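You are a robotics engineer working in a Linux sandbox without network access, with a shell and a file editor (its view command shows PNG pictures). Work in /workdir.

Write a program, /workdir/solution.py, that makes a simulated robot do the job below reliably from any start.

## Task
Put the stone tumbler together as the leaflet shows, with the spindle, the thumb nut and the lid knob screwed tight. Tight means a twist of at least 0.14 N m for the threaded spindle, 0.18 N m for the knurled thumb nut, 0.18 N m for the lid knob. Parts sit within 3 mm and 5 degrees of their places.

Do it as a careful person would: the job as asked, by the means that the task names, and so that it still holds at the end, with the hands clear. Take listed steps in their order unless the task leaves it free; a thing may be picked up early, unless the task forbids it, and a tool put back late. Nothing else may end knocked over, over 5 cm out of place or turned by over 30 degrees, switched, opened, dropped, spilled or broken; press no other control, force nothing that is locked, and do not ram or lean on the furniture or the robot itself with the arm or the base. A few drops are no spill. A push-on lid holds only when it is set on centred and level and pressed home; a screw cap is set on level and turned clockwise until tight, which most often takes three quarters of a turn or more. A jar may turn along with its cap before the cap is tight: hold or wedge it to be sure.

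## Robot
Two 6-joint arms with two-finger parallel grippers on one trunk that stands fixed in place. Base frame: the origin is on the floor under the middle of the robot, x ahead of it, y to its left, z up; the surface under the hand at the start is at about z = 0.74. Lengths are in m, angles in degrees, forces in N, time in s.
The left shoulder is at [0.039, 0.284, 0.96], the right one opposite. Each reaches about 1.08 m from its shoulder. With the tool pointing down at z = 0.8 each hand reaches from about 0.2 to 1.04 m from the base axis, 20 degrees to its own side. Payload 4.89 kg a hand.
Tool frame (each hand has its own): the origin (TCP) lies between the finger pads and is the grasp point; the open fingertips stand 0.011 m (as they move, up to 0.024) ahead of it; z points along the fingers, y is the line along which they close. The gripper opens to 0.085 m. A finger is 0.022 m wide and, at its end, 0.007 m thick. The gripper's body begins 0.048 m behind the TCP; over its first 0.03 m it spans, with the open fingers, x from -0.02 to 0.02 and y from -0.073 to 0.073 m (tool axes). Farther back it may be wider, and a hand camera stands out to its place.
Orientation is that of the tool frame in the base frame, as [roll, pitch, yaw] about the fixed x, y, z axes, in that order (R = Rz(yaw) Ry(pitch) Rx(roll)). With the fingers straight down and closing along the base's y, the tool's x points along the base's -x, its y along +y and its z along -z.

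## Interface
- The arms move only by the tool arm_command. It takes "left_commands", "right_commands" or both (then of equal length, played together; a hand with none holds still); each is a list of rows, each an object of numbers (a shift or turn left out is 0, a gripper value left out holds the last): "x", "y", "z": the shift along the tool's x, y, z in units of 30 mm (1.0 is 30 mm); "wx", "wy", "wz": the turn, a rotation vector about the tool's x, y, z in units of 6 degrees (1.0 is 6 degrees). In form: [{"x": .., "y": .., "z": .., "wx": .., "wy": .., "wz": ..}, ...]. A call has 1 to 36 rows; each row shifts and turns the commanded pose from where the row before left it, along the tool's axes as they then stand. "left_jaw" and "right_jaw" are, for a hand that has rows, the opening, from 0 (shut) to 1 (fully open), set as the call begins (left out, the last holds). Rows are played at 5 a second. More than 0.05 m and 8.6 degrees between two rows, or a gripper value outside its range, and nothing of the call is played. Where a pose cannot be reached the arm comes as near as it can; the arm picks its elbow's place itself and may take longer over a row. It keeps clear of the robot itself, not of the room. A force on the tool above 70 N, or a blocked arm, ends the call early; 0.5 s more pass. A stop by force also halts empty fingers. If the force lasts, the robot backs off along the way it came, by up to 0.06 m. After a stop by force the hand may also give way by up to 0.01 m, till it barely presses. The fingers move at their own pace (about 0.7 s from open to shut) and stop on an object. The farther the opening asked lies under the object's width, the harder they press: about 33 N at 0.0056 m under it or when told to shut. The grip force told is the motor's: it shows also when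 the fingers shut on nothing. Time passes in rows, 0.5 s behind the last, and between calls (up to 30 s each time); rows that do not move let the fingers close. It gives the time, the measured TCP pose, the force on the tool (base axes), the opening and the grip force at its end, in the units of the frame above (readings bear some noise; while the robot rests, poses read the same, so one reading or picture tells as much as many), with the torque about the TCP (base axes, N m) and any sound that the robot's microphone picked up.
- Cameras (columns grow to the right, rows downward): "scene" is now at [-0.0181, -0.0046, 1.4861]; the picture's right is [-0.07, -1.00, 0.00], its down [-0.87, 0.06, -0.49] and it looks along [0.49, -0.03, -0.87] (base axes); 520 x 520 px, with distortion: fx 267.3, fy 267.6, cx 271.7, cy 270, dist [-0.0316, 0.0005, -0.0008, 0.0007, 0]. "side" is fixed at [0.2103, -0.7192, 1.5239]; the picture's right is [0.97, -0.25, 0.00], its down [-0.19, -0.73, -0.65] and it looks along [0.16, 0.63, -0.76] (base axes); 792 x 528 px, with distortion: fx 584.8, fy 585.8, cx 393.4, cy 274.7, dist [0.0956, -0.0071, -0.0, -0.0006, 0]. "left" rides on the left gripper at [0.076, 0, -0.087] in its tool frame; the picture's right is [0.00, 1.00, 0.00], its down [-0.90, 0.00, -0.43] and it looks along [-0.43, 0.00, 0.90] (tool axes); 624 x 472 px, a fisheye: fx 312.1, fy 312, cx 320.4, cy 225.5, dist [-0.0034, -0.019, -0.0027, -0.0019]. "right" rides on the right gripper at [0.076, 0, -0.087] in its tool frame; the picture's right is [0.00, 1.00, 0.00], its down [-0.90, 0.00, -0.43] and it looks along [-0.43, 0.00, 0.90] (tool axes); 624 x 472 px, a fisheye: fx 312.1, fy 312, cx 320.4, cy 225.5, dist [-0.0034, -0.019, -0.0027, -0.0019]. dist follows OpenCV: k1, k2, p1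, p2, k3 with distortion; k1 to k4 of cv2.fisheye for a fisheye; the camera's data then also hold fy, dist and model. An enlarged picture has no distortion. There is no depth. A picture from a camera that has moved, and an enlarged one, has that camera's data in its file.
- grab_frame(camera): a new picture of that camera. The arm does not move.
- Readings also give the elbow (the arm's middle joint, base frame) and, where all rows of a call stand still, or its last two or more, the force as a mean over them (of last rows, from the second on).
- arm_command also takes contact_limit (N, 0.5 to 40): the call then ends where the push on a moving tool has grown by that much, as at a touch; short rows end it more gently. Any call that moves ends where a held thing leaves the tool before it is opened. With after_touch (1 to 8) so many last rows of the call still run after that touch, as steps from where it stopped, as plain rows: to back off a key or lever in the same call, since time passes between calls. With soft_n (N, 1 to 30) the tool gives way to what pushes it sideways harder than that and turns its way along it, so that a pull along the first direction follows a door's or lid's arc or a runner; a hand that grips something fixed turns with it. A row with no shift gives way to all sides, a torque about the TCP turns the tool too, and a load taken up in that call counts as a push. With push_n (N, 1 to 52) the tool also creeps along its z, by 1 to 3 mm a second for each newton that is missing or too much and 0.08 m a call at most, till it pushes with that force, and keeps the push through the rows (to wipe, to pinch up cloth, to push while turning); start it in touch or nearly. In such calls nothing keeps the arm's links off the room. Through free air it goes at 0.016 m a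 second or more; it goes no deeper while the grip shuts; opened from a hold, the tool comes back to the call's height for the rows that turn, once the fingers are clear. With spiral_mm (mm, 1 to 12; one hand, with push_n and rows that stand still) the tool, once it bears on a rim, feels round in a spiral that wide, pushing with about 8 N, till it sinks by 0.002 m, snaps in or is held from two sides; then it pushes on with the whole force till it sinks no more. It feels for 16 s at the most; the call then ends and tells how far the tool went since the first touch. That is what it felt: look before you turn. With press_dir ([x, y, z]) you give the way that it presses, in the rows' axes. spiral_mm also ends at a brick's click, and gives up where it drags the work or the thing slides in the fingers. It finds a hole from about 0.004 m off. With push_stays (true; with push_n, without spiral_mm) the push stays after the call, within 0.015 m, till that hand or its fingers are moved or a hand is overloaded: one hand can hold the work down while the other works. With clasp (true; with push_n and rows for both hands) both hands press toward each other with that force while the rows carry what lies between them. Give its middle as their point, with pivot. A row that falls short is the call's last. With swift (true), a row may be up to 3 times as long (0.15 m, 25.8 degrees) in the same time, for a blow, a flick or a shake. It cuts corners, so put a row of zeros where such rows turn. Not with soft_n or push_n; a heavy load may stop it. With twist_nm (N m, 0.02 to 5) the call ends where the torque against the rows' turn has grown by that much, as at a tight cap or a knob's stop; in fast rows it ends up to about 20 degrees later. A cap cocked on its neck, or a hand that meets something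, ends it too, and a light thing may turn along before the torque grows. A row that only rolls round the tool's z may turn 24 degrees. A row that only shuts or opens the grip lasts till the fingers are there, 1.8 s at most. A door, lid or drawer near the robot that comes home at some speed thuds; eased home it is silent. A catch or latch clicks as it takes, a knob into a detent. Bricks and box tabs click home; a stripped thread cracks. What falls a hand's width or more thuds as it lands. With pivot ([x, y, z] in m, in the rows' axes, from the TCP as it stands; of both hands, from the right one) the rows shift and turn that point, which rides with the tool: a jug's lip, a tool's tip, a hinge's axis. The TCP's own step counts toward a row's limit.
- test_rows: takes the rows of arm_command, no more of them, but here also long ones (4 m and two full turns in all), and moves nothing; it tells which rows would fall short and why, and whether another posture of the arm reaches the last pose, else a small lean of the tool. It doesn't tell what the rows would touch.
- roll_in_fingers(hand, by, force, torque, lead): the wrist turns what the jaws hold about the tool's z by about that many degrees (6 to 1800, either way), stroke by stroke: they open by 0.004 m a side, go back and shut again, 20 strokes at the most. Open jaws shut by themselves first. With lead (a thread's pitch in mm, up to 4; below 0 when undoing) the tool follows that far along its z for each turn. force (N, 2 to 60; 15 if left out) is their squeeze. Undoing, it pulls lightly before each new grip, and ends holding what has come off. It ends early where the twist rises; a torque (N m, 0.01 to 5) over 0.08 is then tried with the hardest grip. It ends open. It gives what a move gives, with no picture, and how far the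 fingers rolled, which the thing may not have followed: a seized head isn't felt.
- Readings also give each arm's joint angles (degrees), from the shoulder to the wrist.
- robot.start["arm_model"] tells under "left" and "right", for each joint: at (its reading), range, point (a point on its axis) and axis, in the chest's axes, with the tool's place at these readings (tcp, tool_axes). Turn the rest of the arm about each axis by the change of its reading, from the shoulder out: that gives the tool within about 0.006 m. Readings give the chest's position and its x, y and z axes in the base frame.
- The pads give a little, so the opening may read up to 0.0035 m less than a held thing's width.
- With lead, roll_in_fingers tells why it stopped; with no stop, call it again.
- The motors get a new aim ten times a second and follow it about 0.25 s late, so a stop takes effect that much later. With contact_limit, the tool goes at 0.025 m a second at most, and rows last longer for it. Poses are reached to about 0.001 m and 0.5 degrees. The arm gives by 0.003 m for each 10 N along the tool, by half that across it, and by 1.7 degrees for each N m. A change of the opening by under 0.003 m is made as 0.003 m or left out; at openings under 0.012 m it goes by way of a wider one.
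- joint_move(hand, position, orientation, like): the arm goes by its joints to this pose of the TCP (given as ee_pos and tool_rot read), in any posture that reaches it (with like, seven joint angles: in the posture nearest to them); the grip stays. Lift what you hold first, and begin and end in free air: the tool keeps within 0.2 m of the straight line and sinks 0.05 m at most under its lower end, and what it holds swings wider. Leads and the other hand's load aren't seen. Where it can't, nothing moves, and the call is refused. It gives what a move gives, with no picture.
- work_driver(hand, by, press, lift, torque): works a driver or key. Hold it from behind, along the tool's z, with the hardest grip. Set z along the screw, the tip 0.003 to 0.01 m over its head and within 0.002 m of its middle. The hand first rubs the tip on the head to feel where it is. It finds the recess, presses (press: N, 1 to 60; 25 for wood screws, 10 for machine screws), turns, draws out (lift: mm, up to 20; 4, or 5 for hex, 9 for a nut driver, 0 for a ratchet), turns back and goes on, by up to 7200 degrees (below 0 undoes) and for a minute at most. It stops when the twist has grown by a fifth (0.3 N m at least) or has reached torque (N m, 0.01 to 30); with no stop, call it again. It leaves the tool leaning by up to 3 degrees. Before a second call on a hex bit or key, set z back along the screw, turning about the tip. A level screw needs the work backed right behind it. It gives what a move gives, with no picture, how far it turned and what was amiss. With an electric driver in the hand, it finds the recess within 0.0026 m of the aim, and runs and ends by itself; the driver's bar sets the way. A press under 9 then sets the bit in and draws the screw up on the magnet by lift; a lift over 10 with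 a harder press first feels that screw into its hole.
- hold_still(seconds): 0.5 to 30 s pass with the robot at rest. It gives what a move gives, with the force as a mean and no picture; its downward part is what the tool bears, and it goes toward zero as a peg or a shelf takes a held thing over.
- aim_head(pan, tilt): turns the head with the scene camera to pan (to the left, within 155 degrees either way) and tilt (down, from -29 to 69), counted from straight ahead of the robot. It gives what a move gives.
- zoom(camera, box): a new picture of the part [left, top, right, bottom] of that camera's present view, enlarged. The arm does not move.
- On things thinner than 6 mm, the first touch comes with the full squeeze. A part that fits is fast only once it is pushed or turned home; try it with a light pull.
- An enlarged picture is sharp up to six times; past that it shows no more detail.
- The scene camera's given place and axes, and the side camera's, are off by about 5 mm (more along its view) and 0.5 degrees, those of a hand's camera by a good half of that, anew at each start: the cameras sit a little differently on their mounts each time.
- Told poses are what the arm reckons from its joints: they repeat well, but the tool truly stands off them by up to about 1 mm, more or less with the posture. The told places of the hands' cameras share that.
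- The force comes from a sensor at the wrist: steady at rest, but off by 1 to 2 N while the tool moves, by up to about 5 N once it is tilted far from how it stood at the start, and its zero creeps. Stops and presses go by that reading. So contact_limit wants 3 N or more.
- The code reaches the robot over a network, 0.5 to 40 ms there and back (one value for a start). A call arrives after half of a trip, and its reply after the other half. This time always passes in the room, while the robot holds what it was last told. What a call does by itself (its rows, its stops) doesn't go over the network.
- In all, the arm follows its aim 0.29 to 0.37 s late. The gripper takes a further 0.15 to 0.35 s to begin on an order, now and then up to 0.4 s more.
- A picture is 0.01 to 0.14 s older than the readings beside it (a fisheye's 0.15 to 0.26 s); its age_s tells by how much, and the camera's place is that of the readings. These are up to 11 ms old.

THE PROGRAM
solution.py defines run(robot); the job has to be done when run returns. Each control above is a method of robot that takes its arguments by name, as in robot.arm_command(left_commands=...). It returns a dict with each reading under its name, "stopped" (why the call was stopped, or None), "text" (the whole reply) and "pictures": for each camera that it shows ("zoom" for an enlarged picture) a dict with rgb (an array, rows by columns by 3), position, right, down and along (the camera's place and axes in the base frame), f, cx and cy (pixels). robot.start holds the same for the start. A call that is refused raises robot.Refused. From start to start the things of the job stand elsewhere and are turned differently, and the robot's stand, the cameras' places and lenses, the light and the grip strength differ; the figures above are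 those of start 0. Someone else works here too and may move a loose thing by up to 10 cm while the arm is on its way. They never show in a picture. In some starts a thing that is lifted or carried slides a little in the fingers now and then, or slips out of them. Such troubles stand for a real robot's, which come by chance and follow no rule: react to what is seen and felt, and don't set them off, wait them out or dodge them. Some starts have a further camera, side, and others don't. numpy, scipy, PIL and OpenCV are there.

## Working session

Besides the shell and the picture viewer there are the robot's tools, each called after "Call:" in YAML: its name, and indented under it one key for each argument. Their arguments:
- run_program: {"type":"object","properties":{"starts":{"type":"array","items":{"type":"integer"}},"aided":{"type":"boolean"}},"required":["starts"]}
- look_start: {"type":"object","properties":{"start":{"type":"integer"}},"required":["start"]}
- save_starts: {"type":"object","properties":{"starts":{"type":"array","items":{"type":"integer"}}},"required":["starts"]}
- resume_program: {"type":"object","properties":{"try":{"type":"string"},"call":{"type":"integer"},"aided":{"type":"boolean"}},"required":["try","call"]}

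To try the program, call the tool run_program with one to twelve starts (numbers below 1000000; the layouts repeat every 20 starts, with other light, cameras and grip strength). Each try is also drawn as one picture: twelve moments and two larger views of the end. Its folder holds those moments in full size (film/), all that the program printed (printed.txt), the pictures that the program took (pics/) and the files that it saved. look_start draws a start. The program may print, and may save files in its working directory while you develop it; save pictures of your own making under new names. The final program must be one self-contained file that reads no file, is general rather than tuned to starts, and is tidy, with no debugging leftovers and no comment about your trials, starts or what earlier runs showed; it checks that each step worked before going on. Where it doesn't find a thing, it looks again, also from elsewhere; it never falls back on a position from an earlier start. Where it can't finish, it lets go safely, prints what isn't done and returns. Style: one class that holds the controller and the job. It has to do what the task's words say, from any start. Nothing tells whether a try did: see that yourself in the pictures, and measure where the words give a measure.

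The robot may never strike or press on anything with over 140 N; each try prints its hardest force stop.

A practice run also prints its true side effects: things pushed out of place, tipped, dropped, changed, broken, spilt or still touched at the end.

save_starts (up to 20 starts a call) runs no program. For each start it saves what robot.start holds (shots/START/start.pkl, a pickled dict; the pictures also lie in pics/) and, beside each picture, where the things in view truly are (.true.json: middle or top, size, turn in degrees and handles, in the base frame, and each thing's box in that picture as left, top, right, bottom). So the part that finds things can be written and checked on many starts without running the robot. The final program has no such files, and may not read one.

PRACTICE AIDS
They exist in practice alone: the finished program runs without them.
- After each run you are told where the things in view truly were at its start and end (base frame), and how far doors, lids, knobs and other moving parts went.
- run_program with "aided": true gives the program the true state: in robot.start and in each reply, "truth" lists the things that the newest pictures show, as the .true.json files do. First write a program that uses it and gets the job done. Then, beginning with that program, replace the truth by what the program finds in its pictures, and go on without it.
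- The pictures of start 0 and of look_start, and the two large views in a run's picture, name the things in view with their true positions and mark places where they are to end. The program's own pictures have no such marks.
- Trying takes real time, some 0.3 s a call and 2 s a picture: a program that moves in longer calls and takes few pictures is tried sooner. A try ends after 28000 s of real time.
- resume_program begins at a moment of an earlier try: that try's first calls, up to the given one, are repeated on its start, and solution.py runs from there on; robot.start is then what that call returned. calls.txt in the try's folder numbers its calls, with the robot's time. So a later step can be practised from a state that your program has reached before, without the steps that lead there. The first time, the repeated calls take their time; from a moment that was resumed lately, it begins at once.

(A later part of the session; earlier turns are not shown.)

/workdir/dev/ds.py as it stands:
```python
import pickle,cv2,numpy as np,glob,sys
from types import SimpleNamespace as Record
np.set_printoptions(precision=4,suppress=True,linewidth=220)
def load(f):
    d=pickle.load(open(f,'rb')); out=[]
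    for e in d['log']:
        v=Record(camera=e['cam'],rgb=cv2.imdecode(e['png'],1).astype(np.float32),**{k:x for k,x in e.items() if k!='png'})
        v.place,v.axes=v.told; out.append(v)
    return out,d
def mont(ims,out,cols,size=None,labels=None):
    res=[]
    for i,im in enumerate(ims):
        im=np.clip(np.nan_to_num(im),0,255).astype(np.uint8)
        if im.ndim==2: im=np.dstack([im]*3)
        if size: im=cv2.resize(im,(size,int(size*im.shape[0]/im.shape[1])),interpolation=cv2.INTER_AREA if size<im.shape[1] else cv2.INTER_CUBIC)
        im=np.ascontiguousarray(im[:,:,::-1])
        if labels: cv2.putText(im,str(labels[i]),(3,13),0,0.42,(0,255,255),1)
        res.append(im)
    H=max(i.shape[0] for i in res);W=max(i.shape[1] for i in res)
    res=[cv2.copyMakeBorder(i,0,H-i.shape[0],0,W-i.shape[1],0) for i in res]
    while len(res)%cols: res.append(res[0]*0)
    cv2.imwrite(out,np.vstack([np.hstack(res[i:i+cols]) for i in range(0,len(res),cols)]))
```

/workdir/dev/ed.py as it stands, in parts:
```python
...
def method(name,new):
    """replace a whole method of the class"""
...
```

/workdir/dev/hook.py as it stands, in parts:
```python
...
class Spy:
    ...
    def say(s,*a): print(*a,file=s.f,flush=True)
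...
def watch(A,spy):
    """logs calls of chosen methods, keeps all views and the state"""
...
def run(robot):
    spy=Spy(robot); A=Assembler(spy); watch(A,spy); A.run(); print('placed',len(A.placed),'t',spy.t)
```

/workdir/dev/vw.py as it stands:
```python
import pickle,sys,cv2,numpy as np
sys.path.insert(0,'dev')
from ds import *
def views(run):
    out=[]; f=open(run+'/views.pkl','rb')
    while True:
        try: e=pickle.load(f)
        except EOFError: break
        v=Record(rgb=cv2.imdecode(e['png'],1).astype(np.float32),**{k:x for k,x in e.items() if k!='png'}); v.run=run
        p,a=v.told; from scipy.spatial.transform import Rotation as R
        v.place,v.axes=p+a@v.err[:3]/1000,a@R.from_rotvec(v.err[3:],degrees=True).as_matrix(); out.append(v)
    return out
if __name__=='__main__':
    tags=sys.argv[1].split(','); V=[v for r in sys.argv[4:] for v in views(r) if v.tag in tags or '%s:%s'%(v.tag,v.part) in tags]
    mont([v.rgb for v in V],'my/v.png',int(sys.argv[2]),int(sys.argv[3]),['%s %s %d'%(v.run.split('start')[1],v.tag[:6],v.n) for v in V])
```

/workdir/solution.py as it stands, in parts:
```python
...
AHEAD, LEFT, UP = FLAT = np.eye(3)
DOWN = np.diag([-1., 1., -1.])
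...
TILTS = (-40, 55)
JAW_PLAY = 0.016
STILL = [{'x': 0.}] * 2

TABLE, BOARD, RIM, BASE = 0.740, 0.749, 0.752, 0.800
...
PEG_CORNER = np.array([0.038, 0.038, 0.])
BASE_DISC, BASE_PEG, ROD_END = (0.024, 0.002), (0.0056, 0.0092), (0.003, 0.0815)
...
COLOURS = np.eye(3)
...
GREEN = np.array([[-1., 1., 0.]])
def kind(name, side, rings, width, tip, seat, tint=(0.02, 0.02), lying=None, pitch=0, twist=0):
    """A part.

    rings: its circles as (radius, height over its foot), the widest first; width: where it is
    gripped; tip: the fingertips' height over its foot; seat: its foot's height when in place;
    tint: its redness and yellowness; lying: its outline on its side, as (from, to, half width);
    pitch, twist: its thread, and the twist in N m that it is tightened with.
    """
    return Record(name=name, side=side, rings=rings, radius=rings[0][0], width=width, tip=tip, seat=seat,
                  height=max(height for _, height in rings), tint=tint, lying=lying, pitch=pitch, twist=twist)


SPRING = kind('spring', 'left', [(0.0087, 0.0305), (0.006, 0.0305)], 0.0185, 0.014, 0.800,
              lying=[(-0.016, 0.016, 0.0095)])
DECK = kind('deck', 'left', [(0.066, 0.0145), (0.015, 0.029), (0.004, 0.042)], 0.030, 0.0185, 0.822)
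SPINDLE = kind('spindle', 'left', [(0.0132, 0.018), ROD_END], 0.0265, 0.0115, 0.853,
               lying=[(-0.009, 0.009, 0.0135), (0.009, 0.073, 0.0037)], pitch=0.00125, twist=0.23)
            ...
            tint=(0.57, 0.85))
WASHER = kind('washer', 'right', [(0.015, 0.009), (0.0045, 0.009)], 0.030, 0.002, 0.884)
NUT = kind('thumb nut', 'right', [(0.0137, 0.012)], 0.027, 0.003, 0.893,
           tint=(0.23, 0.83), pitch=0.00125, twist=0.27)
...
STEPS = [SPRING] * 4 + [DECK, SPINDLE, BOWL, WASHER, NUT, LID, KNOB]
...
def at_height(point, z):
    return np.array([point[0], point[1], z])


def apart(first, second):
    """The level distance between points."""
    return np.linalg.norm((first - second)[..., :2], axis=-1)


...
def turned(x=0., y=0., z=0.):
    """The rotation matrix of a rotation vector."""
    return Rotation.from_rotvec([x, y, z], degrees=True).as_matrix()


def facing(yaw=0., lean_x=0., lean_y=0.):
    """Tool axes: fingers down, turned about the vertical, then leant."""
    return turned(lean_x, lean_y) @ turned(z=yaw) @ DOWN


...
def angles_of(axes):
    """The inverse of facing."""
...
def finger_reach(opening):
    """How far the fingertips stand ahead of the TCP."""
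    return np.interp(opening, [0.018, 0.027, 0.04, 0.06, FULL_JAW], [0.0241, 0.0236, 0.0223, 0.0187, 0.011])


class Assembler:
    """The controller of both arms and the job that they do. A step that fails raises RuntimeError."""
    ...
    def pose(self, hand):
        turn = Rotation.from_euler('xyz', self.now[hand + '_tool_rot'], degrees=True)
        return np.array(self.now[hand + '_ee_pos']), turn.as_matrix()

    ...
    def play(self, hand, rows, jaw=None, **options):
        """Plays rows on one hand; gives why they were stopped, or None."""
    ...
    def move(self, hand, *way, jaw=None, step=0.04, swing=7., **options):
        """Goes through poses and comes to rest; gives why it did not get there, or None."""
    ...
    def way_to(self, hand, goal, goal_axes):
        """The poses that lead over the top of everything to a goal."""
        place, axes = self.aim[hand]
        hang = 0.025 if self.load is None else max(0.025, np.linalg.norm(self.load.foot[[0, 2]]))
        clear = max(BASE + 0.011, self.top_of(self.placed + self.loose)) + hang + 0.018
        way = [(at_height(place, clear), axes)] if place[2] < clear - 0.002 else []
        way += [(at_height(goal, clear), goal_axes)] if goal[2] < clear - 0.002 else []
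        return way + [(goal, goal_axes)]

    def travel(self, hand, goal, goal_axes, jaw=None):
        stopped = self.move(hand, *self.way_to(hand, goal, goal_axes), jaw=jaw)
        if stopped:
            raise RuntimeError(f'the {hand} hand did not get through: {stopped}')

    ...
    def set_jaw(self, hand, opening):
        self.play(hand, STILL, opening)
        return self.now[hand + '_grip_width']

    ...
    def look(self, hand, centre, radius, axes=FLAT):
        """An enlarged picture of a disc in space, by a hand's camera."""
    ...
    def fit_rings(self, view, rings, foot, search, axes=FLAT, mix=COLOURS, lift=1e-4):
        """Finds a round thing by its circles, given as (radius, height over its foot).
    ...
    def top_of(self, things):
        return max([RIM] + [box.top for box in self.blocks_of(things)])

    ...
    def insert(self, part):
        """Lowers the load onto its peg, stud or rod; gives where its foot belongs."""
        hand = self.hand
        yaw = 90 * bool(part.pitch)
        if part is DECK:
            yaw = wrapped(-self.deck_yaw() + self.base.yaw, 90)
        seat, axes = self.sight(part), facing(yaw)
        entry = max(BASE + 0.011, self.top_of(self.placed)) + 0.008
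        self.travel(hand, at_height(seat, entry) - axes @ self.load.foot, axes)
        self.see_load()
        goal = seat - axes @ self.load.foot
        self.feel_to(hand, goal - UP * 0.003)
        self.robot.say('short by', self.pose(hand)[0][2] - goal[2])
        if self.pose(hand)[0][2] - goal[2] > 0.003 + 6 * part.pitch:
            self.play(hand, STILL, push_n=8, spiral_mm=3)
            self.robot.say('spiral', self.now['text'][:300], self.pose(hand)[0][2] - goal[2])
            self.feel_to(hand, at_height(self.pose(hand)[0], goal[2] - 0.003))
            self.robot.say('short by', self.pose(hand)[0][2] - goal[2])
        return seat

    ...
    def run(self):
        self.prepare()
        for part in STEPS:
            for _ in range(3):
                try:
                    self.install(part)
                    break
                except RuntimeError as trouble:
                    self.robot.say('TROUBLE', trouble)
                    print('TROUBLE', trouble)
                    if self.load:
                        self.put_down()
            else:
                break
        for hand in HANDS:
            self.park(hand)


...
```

Call:
run_program:
  starts: [3,1,14,4]
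  aided: true

```text
start 3: the program ran to its end; ended at 472 s after 201 calls; force stops 0; side effects: none; picture: runs/018_start3/film.png
truly, at the start (base frame, m): tumbler base middle [0.564, -0.041, 0.775], turned -94.0 degrees; coil spring middle [0.543, 0.302, 0.756], turned -58.0 degrees; coil spring middle [0.564, 0.115, 0.765], turned 39.0 degrees; coil spring middle [0.576, 0.197, 0.765], turned 86.0 degrees; coil spring middle [0.499, 0.266, 0.765], turned 21.0 degrees; tumbler deck middle [0.694, 0.231, 0.771], turned -10.0 degrees; tumbler bowl middle [0.561, -0.235, 0.783], turned 91.0 degrees; thick washer middle [0.544, -0.375, 0.753], turned 46.0 degrees; tumbler lid middle [0.715, -0.312, 0.757], turned 91.0 degrees; threaded spindle middle [0.483, 0.207, 0.758], turned 149.0 degrees; knurled thumb nut middle [0.604, -0.354, 0.755], turned -45.0 degrees; lid knob middle [0.702, -0.191, 0.759], turned -140.0 degrees; bowl board middle [0.638, -0.273, 0.746], turned -89.0 degrees; deck board middle [0.612, 0.176, 0.746], turned -91.0 degrees; tumbler leaflet middle [0.914, -0.007, 0.873], turned -88.0 degrees
truly, at the end (base frame, m): tumbler base middle [0.564, -0.041, 0.775], turned -94.0 degrees; coil spring middle [0.604, -0.006, 0.816], turned -69.0 degrees; coil spring middle [0.522, -0.076, 0.816], turned 34.0 degrees; coil spring middle [0.598, -0.082, 0.816], turned 85.0 degrees; coil spring middle [0.528, 0.0, 0.816], turned -20.0 degrees; tumbler deck middle [0.563, -0.041, 0.844], turned -4.0 degrees; tumbler bowl middle [0.561, -0.235, 0.783], turned 91.0 degrees; thick washer middle [0.544, -0.375, 0.753], turned 46.0 degrees; tumbler lid middle [0.715, -0.312, 0.757], turned 91.0 degrees; threaded spindle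 middle [0.563, -0.041, 0.896], turned 134.0 degrees; knurled thumb nut middle [0.604, -0.354, 0.755], turned -45.0 degrees; lid knob middle [0.702, -0.191, 0.759], turned -140.0 degrees; deck board middle [0.612, 0.176, 0.746], turned -91.0 degrees; bowl board middle [0.638, -0.273, 0.746], turned -89.0 degrees
TROUBLE the spindle left the fingers
TROUBLE the spindle was not found
TROUBLE the spindle was not found
placed 5 t 472.4

start 1: the program ran to its end; ended at 975 s after 310 calls; force stops 0; side effects: none; picture: runs/018_start1/film.png
truly, at the start (base frame, m): tumbler base middle [0.402, 0.019, 0.775], turned -92.0 degrees; coil spring middle [0.288, 0.087, 0.749], turned -1.0 degrees; coil spring middle [0.318, 0.158, 0.765], turned -55.0 degrees; coil spring middle [0.318, 0.279, 0.765], turned 87.0 degrees; coil spring middle [0.347, 0.224, 0.765], turned 16.0 degrees; tumbler deck middle [0.493, 0.232, 0.771], turned -86.0 degrees; tumbler bowl middle [0.358, -0.176, 0.783], turned 88.0 degrees; thick washer middle [0.318, -0.296, 0.753], turned 88.0 degrees; tumbler lid middle [0.508, -0.261, 0.757], turned 88.0 degrees; threaded spindle middle [0.388, 0.253, 0.758], turned 167.0 degrees; knurled thumb nut middle [0.257, -0.354, 0.746], turned 97.0 degrees; lid knob middle [0.509, -0.131, 0.759], turned -163.0 degrees; tumbler leaflet middle [0.719, 0.059, 0.873], turned -89.0 degrees; deck board middle [0.424, 0.248, 0.746], turned -86.0 degrees; bowl board middle [0.433, -0.218, 0.746], turned -92.0 degrees
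truly, at the end (base frame, m): tumbler base middle [0.402, 0.019, 0.775], turned -92.0 degrees; coil spring middle [0.366, 0.059, 0.816], turned -33.0 degrees; coil spring middle [0.442, 0.055, 0.816], turned -55.0 degrees; coil spring middle [0.438, -0.021, 0.816], turned 86.0 degrees; coil spring middle [0.362, -0.017, 0.816], turned 21.0 degrees; tumbler deck middle [0.402, 0.019, 0.844], turned -93.0 degrees; tumbler bowl middle [0.401, 0.019, 0.871], turned 87.0 degrees; thick washer middle [0.402, 0.019, 0.887], turned 87.0 degrees; tumbler lid middle [0.402, 0.02, 0.914], turned 87.0 degrees; threaded spindle middle [0.402, 0.019, 0.894], turned -28.0 degrees; knurled thumb nut middle [0.402, 0.019, 0.898], turned -129.0 degrees; lid knob middle [0.402, 0.019, 0.932], turned -163.0 degrees; bowl board middle [0.433, -0.218, 0.746], turned -92.0 degrees; deck board middle [0.424, 0.248, 0.746], turned -86.0 degrees
TROUBLE the fingers did not close on the spring
placed 11 t 975.4

start 14: the program crashed; ended at 510 s after 195 calls; force stops 0; side effects: none; picture: runs/018_start14/film.png
truly, at the start (base frame, m): tumbler base middle [0.443, 0.073, 0.775], turned -93.0 degrees; coil spring middle [0.4, 0.384, 0.765], turned 34.0 degrees; coil spring middle [0.234, 0.297, 0.749], turned -87.0 degrees; coil spring middle [0.379, 0.332, 0.765], turned -34.0 degrees; coil spring middle [0.452, 0.414, 0.765], turned -130.0 degrees; tumbler deck middle [0.493, 0.295, 0.771], turned -88.0 degrees; tumbler bowl middle [0.352, -0.147, 0.783], turned 89.0 degrees; thick washer middle [0.296, -0.25, 0.753], turned 123.0 degrees; tumbler lid middle [0.502, -0.231, 0.757], turned 89.0 degrees; threaded spindle middle [0.391, 0.443, 0.754],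 turned 134.0 degrees; knurled thumb nut middle [0.377, -0.27, 0.755], turned 89.0 degrees; lid knob middle [0.495, -0.108, 0.759], turned 59.0 degrees; tumbler leaflet middle [0.726, 0.045, 0.873], turned -95.0 degrees; bowl board middle [0.427, -0.189, 0.746], turned -91.0 degrees; deck board middle [0.424, 0.313, 0.746], turned -88.0 degrees
truly, at the end (base frame, m): tumbler base middle [0.443, 0.073, 0.775], turned -93.0 degrees; coil spring middle [0.402, 0.037, 0.816], turned 116.0 degrees; coil spring middle [0.483, 0.108, 0.816], turned 8.0 degrees; coil spring middle [0.478, 0.033, 0.816], turned -33.0 degrees; coil spring middle [0.407, 0.113, 0.816], turned -127.0 degrees; tumbler deck middle [0.442, 0.073, 0.844], turned -94.0 degrees; tumbler bowl middle [0.352, -0.147, 0.783], turned 89.0 degrees; thick washer middle [0.296, -0.25, 0.753], turned 123.0 degrees; tumbler lid middle [0.502, -0.231, 0.757], turned 89.0 degrees; threaded spindle middle [0.442, 0.073, 0.894], turned 64.0 degrees; knurled thumb nut middle [0.377, -0.27, 0.755], turned 89.0 degrees; lid knob middle [0.495, -0.108, 0.759], turned 59.0 degrees; tumbler leaflet middle [0.726, 0.045, 0.873], turned -95.0 degrees; deck board middle [0.424, 0.313, 0.746], turned -88.0 degrees; bowl board middle [0.427, -0.189, 0.746], turned -91.0 degrees
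TROUBLE the left hand did not get through: it fell short
TROUBLE the left hand did not get through: it fell short
TROUBLE the left hand did not get through: it fell short
Traceback (most recent call last):
  File "solution.py", line 934, in run
    spy=Spy(robot); A=Assembler(spy); watch(A,spy); A.run(); print('placed',len(A.placed),'t',spy.t)
                                                    ~~~~~^^
  File "solution.py", line 881, in run
    self.park(hand)
    ~~~~~~~~~^^^^^^
  File "solution.py", line 257, in park
    self.travel(hand, np.array([0.48, middle + SIDE[hand] * 0.38, 1.1]), DOWN, FULL_JAW)
    ~~~~~~~~~~~^^^^^^^^^^^^^^^^^^^^^^^^^^^^^^^^^^^^^^^^^^^^^^^^^^^^^^^^^^^^^^^^^^^^^^^^^
  File "solution.py", line 236, in travel
    raise RuntimeError(f'the {hand} hand did not get through: {stopped}')
RuntimeError: the left hand did not get through: it fell short

start 4: the program ran to its end; ended at 629 s after 236 calls; force stops 0; side effects: none; picture: runs/018_start4/film.png
truly, at the start (base frame, m): tumbler base middle [0.612, 0.011, 0.775], turned -85.0 degrees; coil spring middle [0.524, 0.335, 0.765], turned 170.0 degrees; coil spring middle [0.489, 0.165, 0.765], turned 21.0 degrees; coil spring middle [0.445, 0.368, 0.756], turned -132.0 degrees; coil spring middle [0.461, 0.29, 0.765], turned -95.0 degrees; tumbler deck middle [0.628, 0.219, 0.771], turned -93.0 degrees; tumbler bowl middle [0.449, -0.18, 0.783], turned 90.0 degrees; thick washer middle [0.49, -0.319, 0.753], turned 89.0 degrees; tumbler lid middle [0.601, -0.26, 0.757], turned 90.0 degrees; threaded spindle middle [0.371, 0.288, 0.754], turned -130.0 degrees; knurled thumb nut middle [0.409, -0.364, 0.746], turned 2.0 degrees; lid knob middle [0.658, -0.159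, 0.759], turned 6.0 degrees; bowl board middle [0.525, -0.22, 0.746], turned -90.0 degrees; tumbler leaflet middle [0.826, 0.003, 0.873], turned -89.0 degrees; deck board middle [0.536, 0.238, 0.746], turned -90.0 degrees
truly, at the end (base frame, m): tumbler base middle [0.612, 0.011, 0.775], turned -85.0 degrees; coil spring middle [0.571, 0.046, 0.816], turned 168.0 degrees; coil spring middle [0.577, -0.03, 0.816], turned 23.0 degrees; coil spring middle [0.646, 0.052, 0.816], turned -130.0 degrees; coil spring middle [0.653, -0.024, 0.816], turned -97.0 degrees; tumbler deck middle [0.612, 0.011, 0.844], turned -85.0 degrees; tumbler bowl middle [0.621, 0.007, 0.924], turned 67.0 degrees; thick washer middle [0.524, -0.16, 0.753], turned 89.0 degrees; tumbler lid middle [0.601, -0.26, 0.757], turned 90.0 degrees; threaded spindle middle [0.612, 0.011, 0.894], turned -98.0 degrees; knurled thumb nut middle [0.409, -0.364, 0.746], turned 2.0 degrees; lid knob middle [0.658, -0.159, 0.759], turned 6.0 degrees; bowl board middle [0.525, -0.22, 0.746], turned -90.0 degrees; deck board middle [0.536, 0.238, 0.746], turned -90.0 degrees
TROUBLE the place for the washer was not where it had been
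TROUBLE the place for the washer was not where it had been
TROUBLE the place for the washer was not where it had been
placed 7 t 628.9
```

```bash
cd /workdir; cat > dev/lg.sh <<'EOF'
# usage: lg.sh run from-pattern [lines]
sed -n "/$2/,\$p" runs/$1/log.txt | grep -v "^survey" | sed 's/stopped in row/ST/; s/(left hand)//; s/(right hand)//; s/the force on the tool changed.*/touch/; s/np.float64//g; s/array//g; s/contact_limit/cl/; s/  */ /g' | cut -c1-${4:-170} | head -${3:-40}
EOF
sh dev/lg.sh 018_start1 "install spindle" 400 330 | grep -v "^#.* n[0-9]* .*[0-9] $" | grep -v "^inspect\|^grip" | head -90
```

```text
=== install spindle call 144 t 274.2
#153 t292 l n14 [0.3886 0.2386 0.7768] [-89. -40. -1.] F [1.4, 0.3, 1.5] Mz -0.17 w 0.0428 {'cl': 5} 
release [0.3904 0.288 0.7736] [-90. 55. 0.] room 0.0133
#157 t304 l n12 [0.3904 0.2879 0.7738] [-90. 55. 0.] F [0.6, -1.1, -0.8] Mz 0.1 w 0.0256 {'cl': 4} ST 10 : touch
#168 t327 l n30 [0.3906 0.3032 0.7842] [ 0. -0. 0.] F [0.6, 0.6, 0.5] Mz 0.02 w 0.0428 {'cl': 5} 
sight spindle [0.4019 0.0188 0.822 ] 0.78
load spindle expected [-0.0002 0. 0.0352] seen [-0.0009 0.0001 0.0365] 0.46
 truth: foot [-0.0004 -0.0001 0.035 ] tilt 0 yaw -27.0 hand [89.9 0.2 -0.1]
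#174 t340 l n10 [0.4022 0.0182 0.8955] [90. 0. -0.] F [0.2, 0.2, 1.0] Mz -0.01 w 0.0256 {'cl': 5} ST 7 : touch
short by 0.007301158292432386
#175 t344 l n14 [0.4021 0.0184 0.8948] [-120. 0. -0.] F [0.0, 0.4, 3.8] Mz 0.04 w 0.0256 {'push_n': 4, 'twist_nm': 0.1} 
#178 t419 l n0 [0.4008 0.0188 0.8907] [171. -1. 1.] F [0.8, 0.4, 0.7] Mz 0.02 w 0.0407 {'hand': 'left', 'by': 1800, 'force': 20, 'torque': 0.23, 'lead': 1.25} 
None {'fingers rolled': 1090.0} time_s: 418.8
left_ee_pos: [0.4008, 0.0188, 0.8907]
left_tool_rot: [179.3, 0.7, -9.5]
left_force: [0.8, 0.4, 0.7]
left_mean force: [0.76, 0.42, 0.55]
left_moment: [-0.06, 0.11, 0.02]
left_grip_width: 0.0407
left_finger_force: 0.0
left_joint angles: [34.5, 13.5, 0.0, 114.2, 127.4, 89.1, -155.1]
left_elbow: [0.1378, 0.358, 1.3731]
right_ee_pos: [0.4799, -0.3618, 1.0996]
right_tool_rot: [-180.0, 0.1,
#179 t491 l n0 [0.4021 0.0189 0.8914] [-103. -0. 1.] F [0.2, 0.5, 0.7] Mz 0.0 w 0.04 {'hand': 'left', 'by': 1800, 'force': 20, 'torque': 0.23, 'lead': 1.25} the twist at the wrist rose to the torque asked for 
the twist at the wrist rose to the torque asked for {'fingers rolled': 849.0} time_s: 490.7
left_ee_pos: [0.4021, 0.0189, 0.8914]
left_tool_rot: [-178.9, 0.4, 76.7]
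left_force: [0.2, 0.5, 0.7]
left_mean force: [0.29, 0.42, 0.56]
left_moment: [-0.09, 0.01, 0.0]
left_grip_width: 0.04
left_finger_force: 0.1
left_joint angles: [34.5, 13.8, 0.0, 113.6, 126.5, 89.2, -68.8]
left_elbow: [0.1389, 0.357, 1.373]
right_ee_pos: [0.4799, -0.3618, 1.0996]
right_tool_rot: [-180.0, 0.1, 180
=== install bowl call 184 t 499.4
#194 t519 r n15 [ 0.3581 -0.2413 0.8221] [0. 0. 0.] F [-0.9, 0.0, -0.1] Mz 0.03 w 0.0209 {'cl': 5} 
sight bowl [0.4009 0.0195 0.853 ] 0.78
load bowl expected [-0.0005 0.0637 0.0737] seen [-0.0004 0.0647 0.075 ] 0.91
 truth: foot [-0.0006 0.0642 0.0753] tilt 2 yaw 88.0 hand [-0. -0.2 -0.1]
#200 t533 r n36 [ 0.4009 -0.0447 0.9361] [-0. 0. -0.] F [-0.4, 0.2, -2.4] Mz -0.01 w 0.005 {'cl': 5} ST 25 : touch
short by 0.025373188733067487
#201 t552 r n2 [ 0.4009 -0.0485 0.9096] [0. 1. 0.] F [1.7, 1.2, 4.2] Mz -0.09 w 0.005 {'push_n': 8, 'spiral_mm': 3} 
spiral time_s: 552.5
left_ee_pos: [0.4805, 0.3989, 1.0989]
left_tool_rot: [-179.6, 0.2, 179.7]
left_force: [0.6, 0.4, 0.6]
left_mean force: [0.76, 0.55, 0.67]
left_moment: [-0.05, 0.08, 0.0]
left_grip_width: 0.085
left_finger_force: 0.0
left_joint angles: [-15.9, -12.5, 0.0, 107.5, 95.0, 89.6, -16.3]
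left_ -0.0011268112669325925
#202 t554 r n3 [ 0.4008 -0.0487 0.9096] [-0. 1. 0.] F [-0.5, 1.5, -0.2] Mz -0.02 w 0.005 {'cl': 5} ST 3 : touch
short by -0.0011268112669325925
=== install washer call 204 t 557.0
#213 t572 r n14 [ 0.3187 -0.2958 0.775 ] [0. 0. 0.] F [-0.7, 0.1, -0.2] Mz 0.03 w 0.0464 {'cl': 5} 
sight washer [0.4007 0.0189 0.853 ] 0.78
load washer expected [ 0.0006 -0. 0.0261] seen [ 0.0011 -0.0001 0.0261] 0.69
 truth: foot [ 0.0005 -0.0003 0.026 ] tilt 0 yaw 88.0 hand [-0. -0.1 -0.3]
#219 t585 r n22 [0.4018 0.0191 0.9289] [-0. -0. -0.] F [-0.7, 0.0, 0.3] Mz 0.03 w 0.0299 {'cl': 5} ST 14 : touch
short by 0.018798983187217955
#220 t588 r n2 [0.4023 0.0195 0.9084] [ 0. 0. -0.] F [-0.8, -0.1, 1.0] Mz 0.02 w 0.0299 {'push_n': 8, 'spiral_mm': 3} ST 2 : it sank and bears again, or is held from two sides; the com 
spiral time_s: 588.4
left_ee_pos: [0.4805, 0.3988, 1.0989]
left_tool_rot: [-179.6, 0.2, 179.7]
left_force: [0.2, 0.1, 0.9]
left_mean force: [0.36, 0.1, 0.94]
left_moment: [-0.01, 0.03, -0.01]
left_grip_width: 0.085
left_finger_force: 0.0
left_joint angles: [-15.9, -12.5, 0.0, 107.5, 95.0, 89.6, -16.3]
left -0.001701016812782008
#221 t590 r n3 [0.4023 0.0196 0.9084] [ 0. 0. -0.] F [-1.5, -0.5, 3.2] Mz 0.03 w 0.0299 {'cl': 5} 
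short by -0.001701016812782008
=== install thumb nut call 223 t 592.9
#232 t609 r n15 [ 0.2581 -0.3539 0.7685] [20. -7. 19.] F [-0.6, -0.5, 0.2] Mz 0.01 w 0.0432 {'cl': 5} 
release [ 0.3415 -0.2757 0.7775] [ 30. -10. 17.] room 0.0275
#236 t619 r n12 [ 0.3421 -0.2759 0.7773] [ 30. -10. 18.] F [-0.6, -0.6, 0.3] Mz 0.03 w 0.0266 {'cl': 4} ST 10 : touch
#247 t638 r n14 [ 0.3398 -0.2763 0.7759] [-0. 0. -0.] F [-0.8, -0.1, 0.1] Mz 0.03 w 0.0428 {'cl': 5} 
sight thumb nut [0.4004 0.0197 0.853 ] 0.73
load thumb nut expected [-0.0002 -0. 0.0269] seen [-0.0002 -0. 0.0269] 0.81
 truth: foot [-0.0008 -0.0004 0.027 ] tilt 0 yaw -165.0 hand [90.2 -0.2 -0. ]
#253 t653 r n19 [0.4005 0.0196 0.9286] [90. -0. -0.] F [-0.2, -0.2, -0.6] Mz -0.01 w 0.0259 {'cl': 5} ST 14 : touch
short by 0.008700610714394541
#254 t657 r n14 [0.4003 0.0192 0.9256] [-120. 0. -0.] F [2.7, -1.0, 2.5] Mz 0.01 w 0.0259 {'push_n': 4, 'twist_nm': 0.1} 
#257 t733 r n0 [0.4011 0.0188 0.9213] [-110. -0. 0.] F [0.0, 0.6, -0.1] Mz 0.0 w 0.0421 {'hand': 'right', 'by': 1800, 'force': 20, 'torque': 0.27, 'lead': 1.25} 
None {'fingers rolled': 1010.0} time_s: 733.3
```

```bash
cd /workdir; sed -i 's/grep -v "^survey"/grep -v "^survey\\|^left_\\|^right_\\|^left"/; s/s\/array\/\/g;/s\/array\/\/g; s\/{.hand.*}\/\/; s\/time_s.*\/\/;/' dev/lg.sh; sh dev/lg.sh 018_start1 "#257" 100 150 | grep -v "^inspect\|^grip" | grep -v "^#.* n[1-9][0-9]* .*w 0.0[48][0-9]* $" | head -36; echo; sh dev/lg.sh 018_start3 "short by 0.00[5-9]" 8 200; echo;  sh dev/lg.sh 018_start14 "short by 0.00[5-9]" 14 160| grep "^#"; echo; sh dev/lg.sh 018_start4 "sight bowl" 12 160
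```

```text
#257 t733 r n0 [0.4011 0.0188 0.9213] [-110. -0. 0.] F [0.0, 0.6, -0.1] Mz 0.0 w 0.0421 
None {'fingers rolled': 1010.0} 
#258 t796 r n0 [0.4017 0.0187 0.9189] [-110. 0. 1.] F [-0.8, 0.2, 0.0] Mz 0.01 w 0.0421 
None {'fingers rolled': 900.0} 
#259 t798 r n2 [0.4017 0.0187 0.9189] [-110. 0. 1.] F [-1.0, 0.2, -0.2] Mz 0.02 w 0.0277 
#260 t799 r n3 [0.4017 0.0187 0.9189] [-113. 0. 1.] F [-0.6, 0.3, 0.3] Mz 0.02 w 0.0277 
#261 t800 r n3 [0.4017 0.0187 0.9189] [-116. 0. 1.] F [-0.6, 0.7, 0.0] Mz 0.01 w 0.0277 
#262 t802 r n3 [0.4018 0.0187 0.9189] [-119. 0. 1.] F [-0.6, 0.3, -0.1] Mz 0.02 w 0.0277 
#263 t803 r n3 [0.4018 0.0186 0.9189] [-122. 0. 1.] F [-0.6, 0.3, 0.3] Mz 0.02 w 0.0277 
=== install lid call 265 t 806.4
#274 t824 r n13 [ 0.5077 -0.2609 0.778 ] [ 0. 0. -0.] F [-0.5, 0.2, 0.5] Mz 0.01 w 0.0461 {'cl': 5} 
#275 t825 r n2 [ 0.5078 -0.2609 0.7777] [-0. 0. -0.] F [-1.0, 0.5, 0.9] Mz 0.0 w 0.0299 
#276 t830 r n21 [0.4778 0.0219 0.9846] [ 0. 0. -0.] F [-0.6, -0.3, -0.6] Mz 0.0 w 0.0299 
sight lid [0.4014 0.0201 0.853 ] 0.72
#278 t832 r n6 [0.402 0.0202 0.9728] [-0. -0. 0.] F [-0.5, 0.2, -0.1] Mz 0.0 w 0.0299 
load lid expected [ 0.0009 -0. 0.0287] seen [ 0.0002 -0.0005 0.029 ] 0.91
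 truth: foot [-0.0001 -0.0002 0.0288] tilt 1 yaw 88.0 hand [-0.1 -0.1 0.2]
#280 t836 r n15 [0.4018 0.0199 0.9348] [-0. 0. 0.] F [-1.3, -0.5, 0.4] Mz 0.0 w 0.0299 {'cl': 5} ST 14 : touch
short by 0.00010488221179782986
=== install lid knob call 282 t 838.7
#291 t857 r n13 [ 0.5091 -0.1306 0.7776] [80. 0. 0.] F [-0.8, 0.3, 0.3] Mz 0.01 w 0.0472 {'cl': 5} 
#292 t859 r n2 [ 0.5091 -0.1305 0.7776] [80. 0. 0.] F [-0.8, 0.1, 0.6] Mz 0.01 w 0.0302 
#293 t865 r n28 [0.4778 0.0213 0.9847] [ 0. 0. -0.] F [-1.2, 0.0, -0.4] Mz -0.02 w 0.0302 
sight lid knob [0.4016 0.0192 0.853 ] 0.91
#295 t870 r n23 [0.4012 0.0194 0.973 ] [90. -0. -0.] F [-1.1, 0.2, 0.4] Mz 0.0 w 0.0302 
load lid knob expected [ 0.0001 -0. 0.0286] seen [-0. 0. 0.0286] 0.88
 truth: foot [0.0003 0.0002 0.0285] tilt 0 yaw -153.0 hand [89.9 -0.2 -0.1]
#297 t872 r n10 [0.4014 0.0193 0.9534] [90. -0. 0.] F [-0.6, 0.1, 1.3] Mz 0.03 w 0.0302 {'cl': 5} ST 8 : touch
short by 0.0028003181415350298
#298 t876 r n14 [0.4009 0.0189 0.9526] [-120. -0. -0.] F [-1.0, -1.0, 2.9] Mz 0.03 w 0.0302 {'push_n': 4, 'twist_nm': 0.1} 
#301 t960 r n0 [0.4019 0.0188 0.9469] [58. -0. -0.] F [-0.7, 0.1, 0.1] Mz 0.0 w 0.0475 the twist at the wrist rose to the torque asked for 
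the twist at the wrist rose to the torque asked for {'fingers rolled': 862.0} 
#302 t961 r n2 [0.4019 0.0188 0.947 ] [58. -0. -0.] F [-0.7, 0.3, 0.5] Mz 0.01 w 0.0317 
#303 t962 r n3 [0.4018 0.0189 0.947 ] [55. -0. -0.] F [-1.4, 0.3, -0.2] Mz 0.18 w 0.0317 
#304 t964 r n3 [0.4019 0.0192 0.9471] [52. -0. -0.] F [0.0, 1.6, -0.3] Mz 0.14 w 0.0317 
#305 t965 r n3 [0.4021 0.0196 0.947 ] [49. -0. -0.] F [0.3, 1.7, 0.1] Mz 0.12 w 0.0313 

short by 0.007699451880847419
#155 t301 l n14 [ 0.5631 -0.0408 0.8946] [-120. -0. 0.] F [-0.3, 0.3, 3.1] Mz 0.05 w 0.0261 {'push_n': 4, 'twist_nm': 0.1} 
#156 t303 l n2 [ 0.5633 -0.0407 0.8938] [-120. -0. 0.] F [-0.2, -0.3, 0.2] Mz 0.0 w 0.0371 
#157 t309 l n28 [ 0.5632 -0.0409 0.8943] [-0. 0. -0.] F [-0.6, -0.1, 0.3] Mz 0.01 w 0.0371 
#158 t375 l n0 [ 0.5626 -0.0411 0.8939] [-180. -0. 0.] F [-0.4, 0.1, -0.1] Mz 0.0 w 0.0413 
None {'fingers rolled': 1080.0} 
#159 t418 l n0 [ 0.5626 -0.0406 0.8987] [ 1. -0. 0.] F [0.4, -0.3, -0.3] Mz -0.02 w 0.007 the grip shut on nothing 
the grip shut on nothing {'fingers rolled': 360.0} 

#179 t355 l n14 [0.4443 0.0736 0.895 ] [-120. -0. -0.] F [-0.3, 0.2, 2.7] Mz 0.03 w 0.026 {'push_n': 4, 'twist_nm': 0.1} 
#180 t357 l n2 [0.4443 0.0736 0.895 ] [-120. -0. -0.] F [0.0, -0.1, -0.3] Mz 0.0 w 0.036 
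#181 t363 l n28 [0.444 0.0734 0.8945] [ 0. 0. -0.] F [0.2, 0.4, 2.5] Mz -0.01 w 0.036 
#182 t429 l n0 [0.4437 0.0731 0.8938] [-179. -0. 0.] F [-0.2, -0.1, -0.2] Mz -0.02 w 0.0393 
#183 t492 l n0 [0.4438 0.0724 0.8927] [-179. 1. -0.] F [0.0, -0.2, -0.2] Mz -0.01 w 0.0395 
#184 t494 l n2 [0.4438 0.0724 0.8927] [-179. 1. -0.] F [0.0, -0.3, 0.0] Mz -0.01 w 0.026 
#185 t495 l n3 [0.4438 0.0724 0.8927] [178. 0. -0.] F [0.0, -0.4, -0.2] Mz 0.01 w 0.026 
#186 t496 l n3 [0.4438 0.0723 0.8927] [175. 0. -0.] F [-0.1, -0.3, 0.1] Mz 0.01 w 0.026 
#187 t498 l n3 [0.4438 0.0723 0.8927] [172. 0. -0.] F [-0.4, -0.4, 0.1] Mz 0.01 w 0.026 
#188 t499 l n3 [0.4438 0.0722 0.8927] [169. 0. -0.] F [-0.2, -0.3, -0.2] Mz 0.01 w 0.026 
#189 t500 l n2 [0.4438 0.0723 0.8927] [169. 0. -0.] F [-0.3, -0.3, -0.2] Mz 0.0 w 0.0428 

sight bowl [0.618 0.0145 0.853 ] 0.53
#177 t489 r n7 [ 0.6178 -0.0498 1.0183] [0. 0. 0.] F [0.6, -0.4, -0.5] Mz -0.02 w 0.0053 
load bowl expected [-0.0002 0.0637 0.0738] seen [0.0001 0.0643 0.0743] 0.88
 truth: foot [-0.0005 0.0637 0.0749] tilt 2 yaw 90.0 hand [0.2 0.1 0.1]
#179 t493 r n36 [ 0.6184 -0.0495 0.9701] [0. 0. 0.] F [0.4, 0.0, -0.3] Mz 0.0 w 0.0053 {'cl': 5} ST 18 : touch
short by 0.0592715430055063
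#180 t510 r n2 [ 0.6177 -0.049 0.9644] [-2. 4. 0.] F [-1.4, -4.1, 7.9] Mz 0.08 w 0.0055 {'push_n': 8, 'spiral_mm': 3} 
spiral 
#181 t512 r n19 [ 0.6187 -0.0491 0.9637] [-2. 4. 0.] F [-0.5, -1.6, 4.4] Mz 0.01 w 0.0055 {'cl': 5} ST 5 : touch
short by 0.05287154300550634
#182 t514 r n2 [ 0.6184 -0.0493 0.9644] [-2. 5. 0.] F [0.2, -0.1, -0.2] Mz -0.04 w 0.0209 
#183 t516 r n6 [ 0.6173 -0.0474 0.9962] [-2. 4. 0.] F [0.4, 0.0, -0.1] Mz -0.04 w 0.0209 
```

```bash
cd /workdir; python dev/vw.py "sight:spindle,sight:bowl,sight:washer,sight:thumb nut,sight:lid,sight:lid knob,see_load:spindle,see_load:washer,see_load:thumb nut,see_load:lid knob" 8 200 runs/018_start1 runs/018_start4
```

```text
(no output)
```

View /workdir/my/v.png

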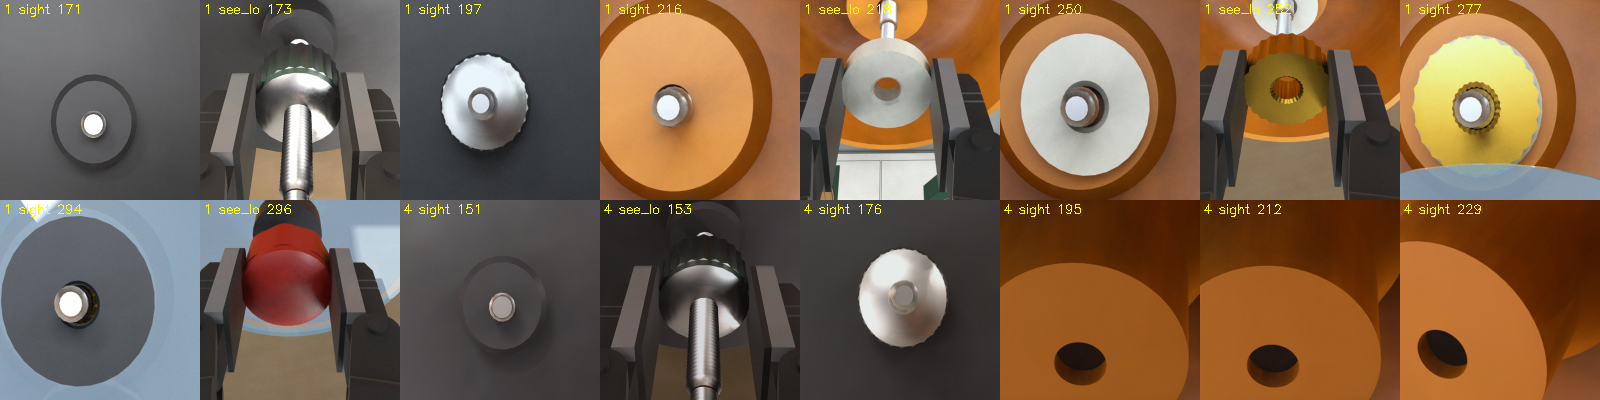

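```bash
cd /workdir; python - <<'EOF'
import sys; sys.path.insert(0,'dev'); from ed import *
rep("""                  height=max(height for _, height in rings), tint""","""                  crown=max(ring for ring in rings if ring[0] < 0.02),
                  height=max(height for _, height in rings), tint""")
rep("0.002, 0.884)","0.002, 0.8828)"); rep("0.003, 0.893,","0.003, 0.892,")
method('sight','''
    def clear_height(self):
        return max(BASE + 0.011, self.top_of(self.placed + self.loose))

    def sight(self, part):
        """Where the load's foot belongs, as seen from straight over the peg, stud or rod that takes it."""
        foot, ring, mix, stub = self.base.centre, BASE_DISC, GREEN, None
        if part is SPRING:
            foot, ring = foot + turned(z=self.base.yaw + 90 * len(self.placed)) @ PEG_CORNER, BASE_PEG
        elif part is not DECK:
            foot, ring, mix = self.placed[-1].foot, self.placed[-1].part.crown, COLOURS
            stub = (DECK, DECK.rings[-1]) if part is SPINDLE else (SPINDLE, ROD_END)
        place = foot - DOWN @ self.mount[self.hand][0] + AHEAD * 0.012 * (part is DECK)
        self.travel(self.hand, at_height(place, self.clear_height() + self.load.foot[2] + 0.02), DOWN)
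        view = self.look(self.hand, foot + UP * ring[1], ring[0] + 0.012)
        foot, share = self.fit_rings(view, [ring], foot, 0.006, mix=mix)
        self.robot.say('sight', part.name, foot, round(share, 2))
        if share < 0.45:
            raise RuntimeError(f'the place for the {part.name} was not where it had been')
        if stub:
            closer, share = self.fit_rings(view, [stub[1]], at_height(foot, stub[0].seat), 0.0015)
            self.robot.say('  stub', closer, round(share, 2))
            foot = closer if share > 0.6 and apart(closer, foot) < 0.002 else foot
        return at_height(foot, part.seat)
''')
rep("clear = max(BASE + 0.011, self.top_of(self.placed + self.loose)) + hang","clear = self.clear_height() + hang")
rep("""self.robot.say('spiral', self.now['text'][:300], self.pose(hand)[0][2] - goal[2])""","""self.robot.say('spiral', self.pose(hand)[0][2] - goal[2])""")
rep("yaw = 90 * bool(part.pitch)","yaw = STROKE / 2 * bool(part.pitch)")
rep("JAW_PLAY = 0.016\n","JAW_PLAY = 0.016\nSTROKE = 240\n")
method('screw','''
    def roll(self, angle, step, pitch=0., **options):
        """Turns the working hand clockwise about its own axis, following a thread; gives how far it went."""
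        count = int(np.ceil(abs(angle) / step))
        row = {'wz': angle / count / 6, 'z': pitch * angle / count / 360 / 0.03}
        before = angles_of(self.pose(self.hand)[1])[0]
        self.play(self.hand, [row] * count + STILL, **options)
        self.aim[self.hand] = self.pose(self.hand)
        return before - angles_of(self.pose(self.hand)[1])[0]

    def regrip(self, part, place):
        """Lets go of a threaded part, winds the wrist back and takes hold again."""
        hand, load, self.load = self.hand, self.load, None
        self.set_jaw(hand, part.width + 0.012)
        self.move(hand, (place + UP * 0.001, facing(angles_of(self.aim[hand][1])[0])))
        self.roll(angles_of(self.aim[hand][1])[0] - STROKE / 2, 24)
        self.move(hand, (place, facing(STROKE / 2)))
        self.load = load
        self.set_jaw(hand, 0)

    def screw(self, part, seat):
        hand = self.hand
        home = seat + UP * (part.tip + finger_reach(part.width))
        total = self.roll(STROKE, 20, push_n=4, twist_nm=0.1)
        for _ in range(16):
            self.regrip(part, home + UP * max(0, 0.0075 * (part is SPINDLE) - part.pitch * total / 360))
            total += self.roll(STROKE, 8, part.pitch, twist_nm=0.08)
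            if self.now['stopped']:
                break
        self.robot.say('total', total)
        for _ in range(2):
            self.regrip(part, home)
            for _ in range(12):
                self.roll(5, 2.5)
                self.look(hand, seat, 0.08)
                self.robot.say('  TW %.0f Mz %.2f' % (angles_of(self.pose(hand)[1])[0], self.now[hand + '_moment'][2]), self.now[hand + '_finger_force'], self.now[hand + '_grip_width'], self.now.get('heard'), [(n[-5:], t[0]['yaw']) for n, t in self.robot.fresh.items() if n[-4:] in ('knob', ' nut', 'ndle', 'deck')])
''')
rep("""        for part in STEPS:
            for _ in range(3):""","""        for part in STEPS[len(self.placed):]:
            for _ in range(3):""")
rep("""    spy=Spy(robot); A=Assembler(spy); watch(A,spy); A.run()""","""    spy=Spy(robot)
    if STATE:
        import base64,zlib
        A=Assembler.__new__(Assembler); vars(A).update(pickle.loads(zlib.decompress(base64.b64decode(STATE)))); A.robot=spy; A.now.update(robot.start); A.prepare=lambda:None
        for t in A.placed+A.loose: t.part=next(p for p in STEPS if p.name==t.part.name)
    else: A=Assembler(spy)
    watch(A,spy); A.run()""")
EOF
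cat > dev/build.sh <<'EOF'
cd /workdir; cat dev/src/*.py dev/hook.py > solution.py
python - "$@" <<'PY'
import sys,pickle,base64,zlib,numpy as np
st=None
if len(sys.argv)>1:
    d=pickle.load(open('runs/%s/state_%03d.pkl'%(sys.argv[1],int(sys.argv[2])),'rb'))
    d['now']={k:v for k,v in d['now'].items() if k not in('pictures','truth','text')}
    d['lens']={k:dict(v,rgb=np.zeros_like(v['rgb'])) for k,v in d['lens'].items()}
    st=base64.b64encode(zlib.compress(pickle.dumps(d))).decode()
open('solution.py','a').write('STATE=%r\n'%st)
PY
python -m py_compile solution.py && wc -l solution.py
EOF
sh dev/build.sh 018_start1 144
```

```text
961 solution.py
```

Call:
resume_program:
  try: "018_start1"
  call: 144
  aided: true

```text
start 1: the program ran to its end; ended at 1156 s after 438 calls; force stops 0; side effects: none; picture: runs/019_start1/film.png
truly, at the start (base frame, m): tumbler base middle [0.402, 0.019, 0.775], turned -92.0 degrees; coil spring middle [0.288, 0.087, 0.749], turned -1.0 degrees; coil spring middle [0.318, 0.158, 0.765], turned -55.0 degrees; coil spring middle [0.318, 0.279, 0.765], turned 87.0 degrees; coil spring middle [0.347, 0.224, 0.765], turned 16.0 degrees; tumbler deck middle [0.493, 0.232, 0.771], turned -86.0 degrees; tumbler bowl middle [0.358, -0.176, 0.783], turned 88.0 degrees; thick washer middle [0.318, -0.296, 0.753], turned 88.0 degrees; tumbler lid middle [0.508, -0.261, 0.757], turned 88.0 degrees; threaded spindle middle [0.388, 0.253, 0.758], turned 167.0 degrees; knurled thumb nut middle [0.257, -0.354, 0.746], turned 97.0 degrees; lid knob middle [0.509, -0.131, 0.759], turned -163.0 degrees; tumbler leaflet middle [0.719, 0.059, 0.873], turned -89.0 degrees; deck board middle [0.424, 0.248, 0.746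], turned -86.0 degrees; bowl board middle [0.433, -0.218, 0.746], turned -92.0 degrees
truly, at the end (base frame, m): tumbler base middle [0.402, 0.019, 0.775], turned -92.0 degrees; coil spring middle [0.366, 0.059, 0.816], turned -29.0 degrees; coil spring middle [0.442, 0.055, 0.816], turned -52.0 degrees; coil spring middle [0.438, -0.021, 0.816], turned 86.0 degrees; coil spring middle [0.362, -0.017, 0.816], turned 20.0 degrees; tumbler deck middle [0.402, 0.019, 0.844], turned -93.0 degrees; tumbler bowl middle [0.401, 0.02, 0.871], turned 87.0 degrees; thick washer middle [0.401, 0.019, 0.887], turned 84.0 degrees; tumbler lid middle [0.401, 0.02, 0.914], turned 84.0 degrees; threaded spindle middle [0.402, 0.019, 0.894], turned 2.0 degrees; knurled thumb nut middle [0.402, 0.019, 0.898], turned -154.0 degrees; lid knob middle [0.402, 0.019, 0.932], turned 169.0 degrees; bowl board middle [0.433, -0.218, 0.746], turned -92.0 degrees; deck board middle [0.424, 0.248, 0.746], turned -86.0 degrees
placed 11 t 1156.2
```

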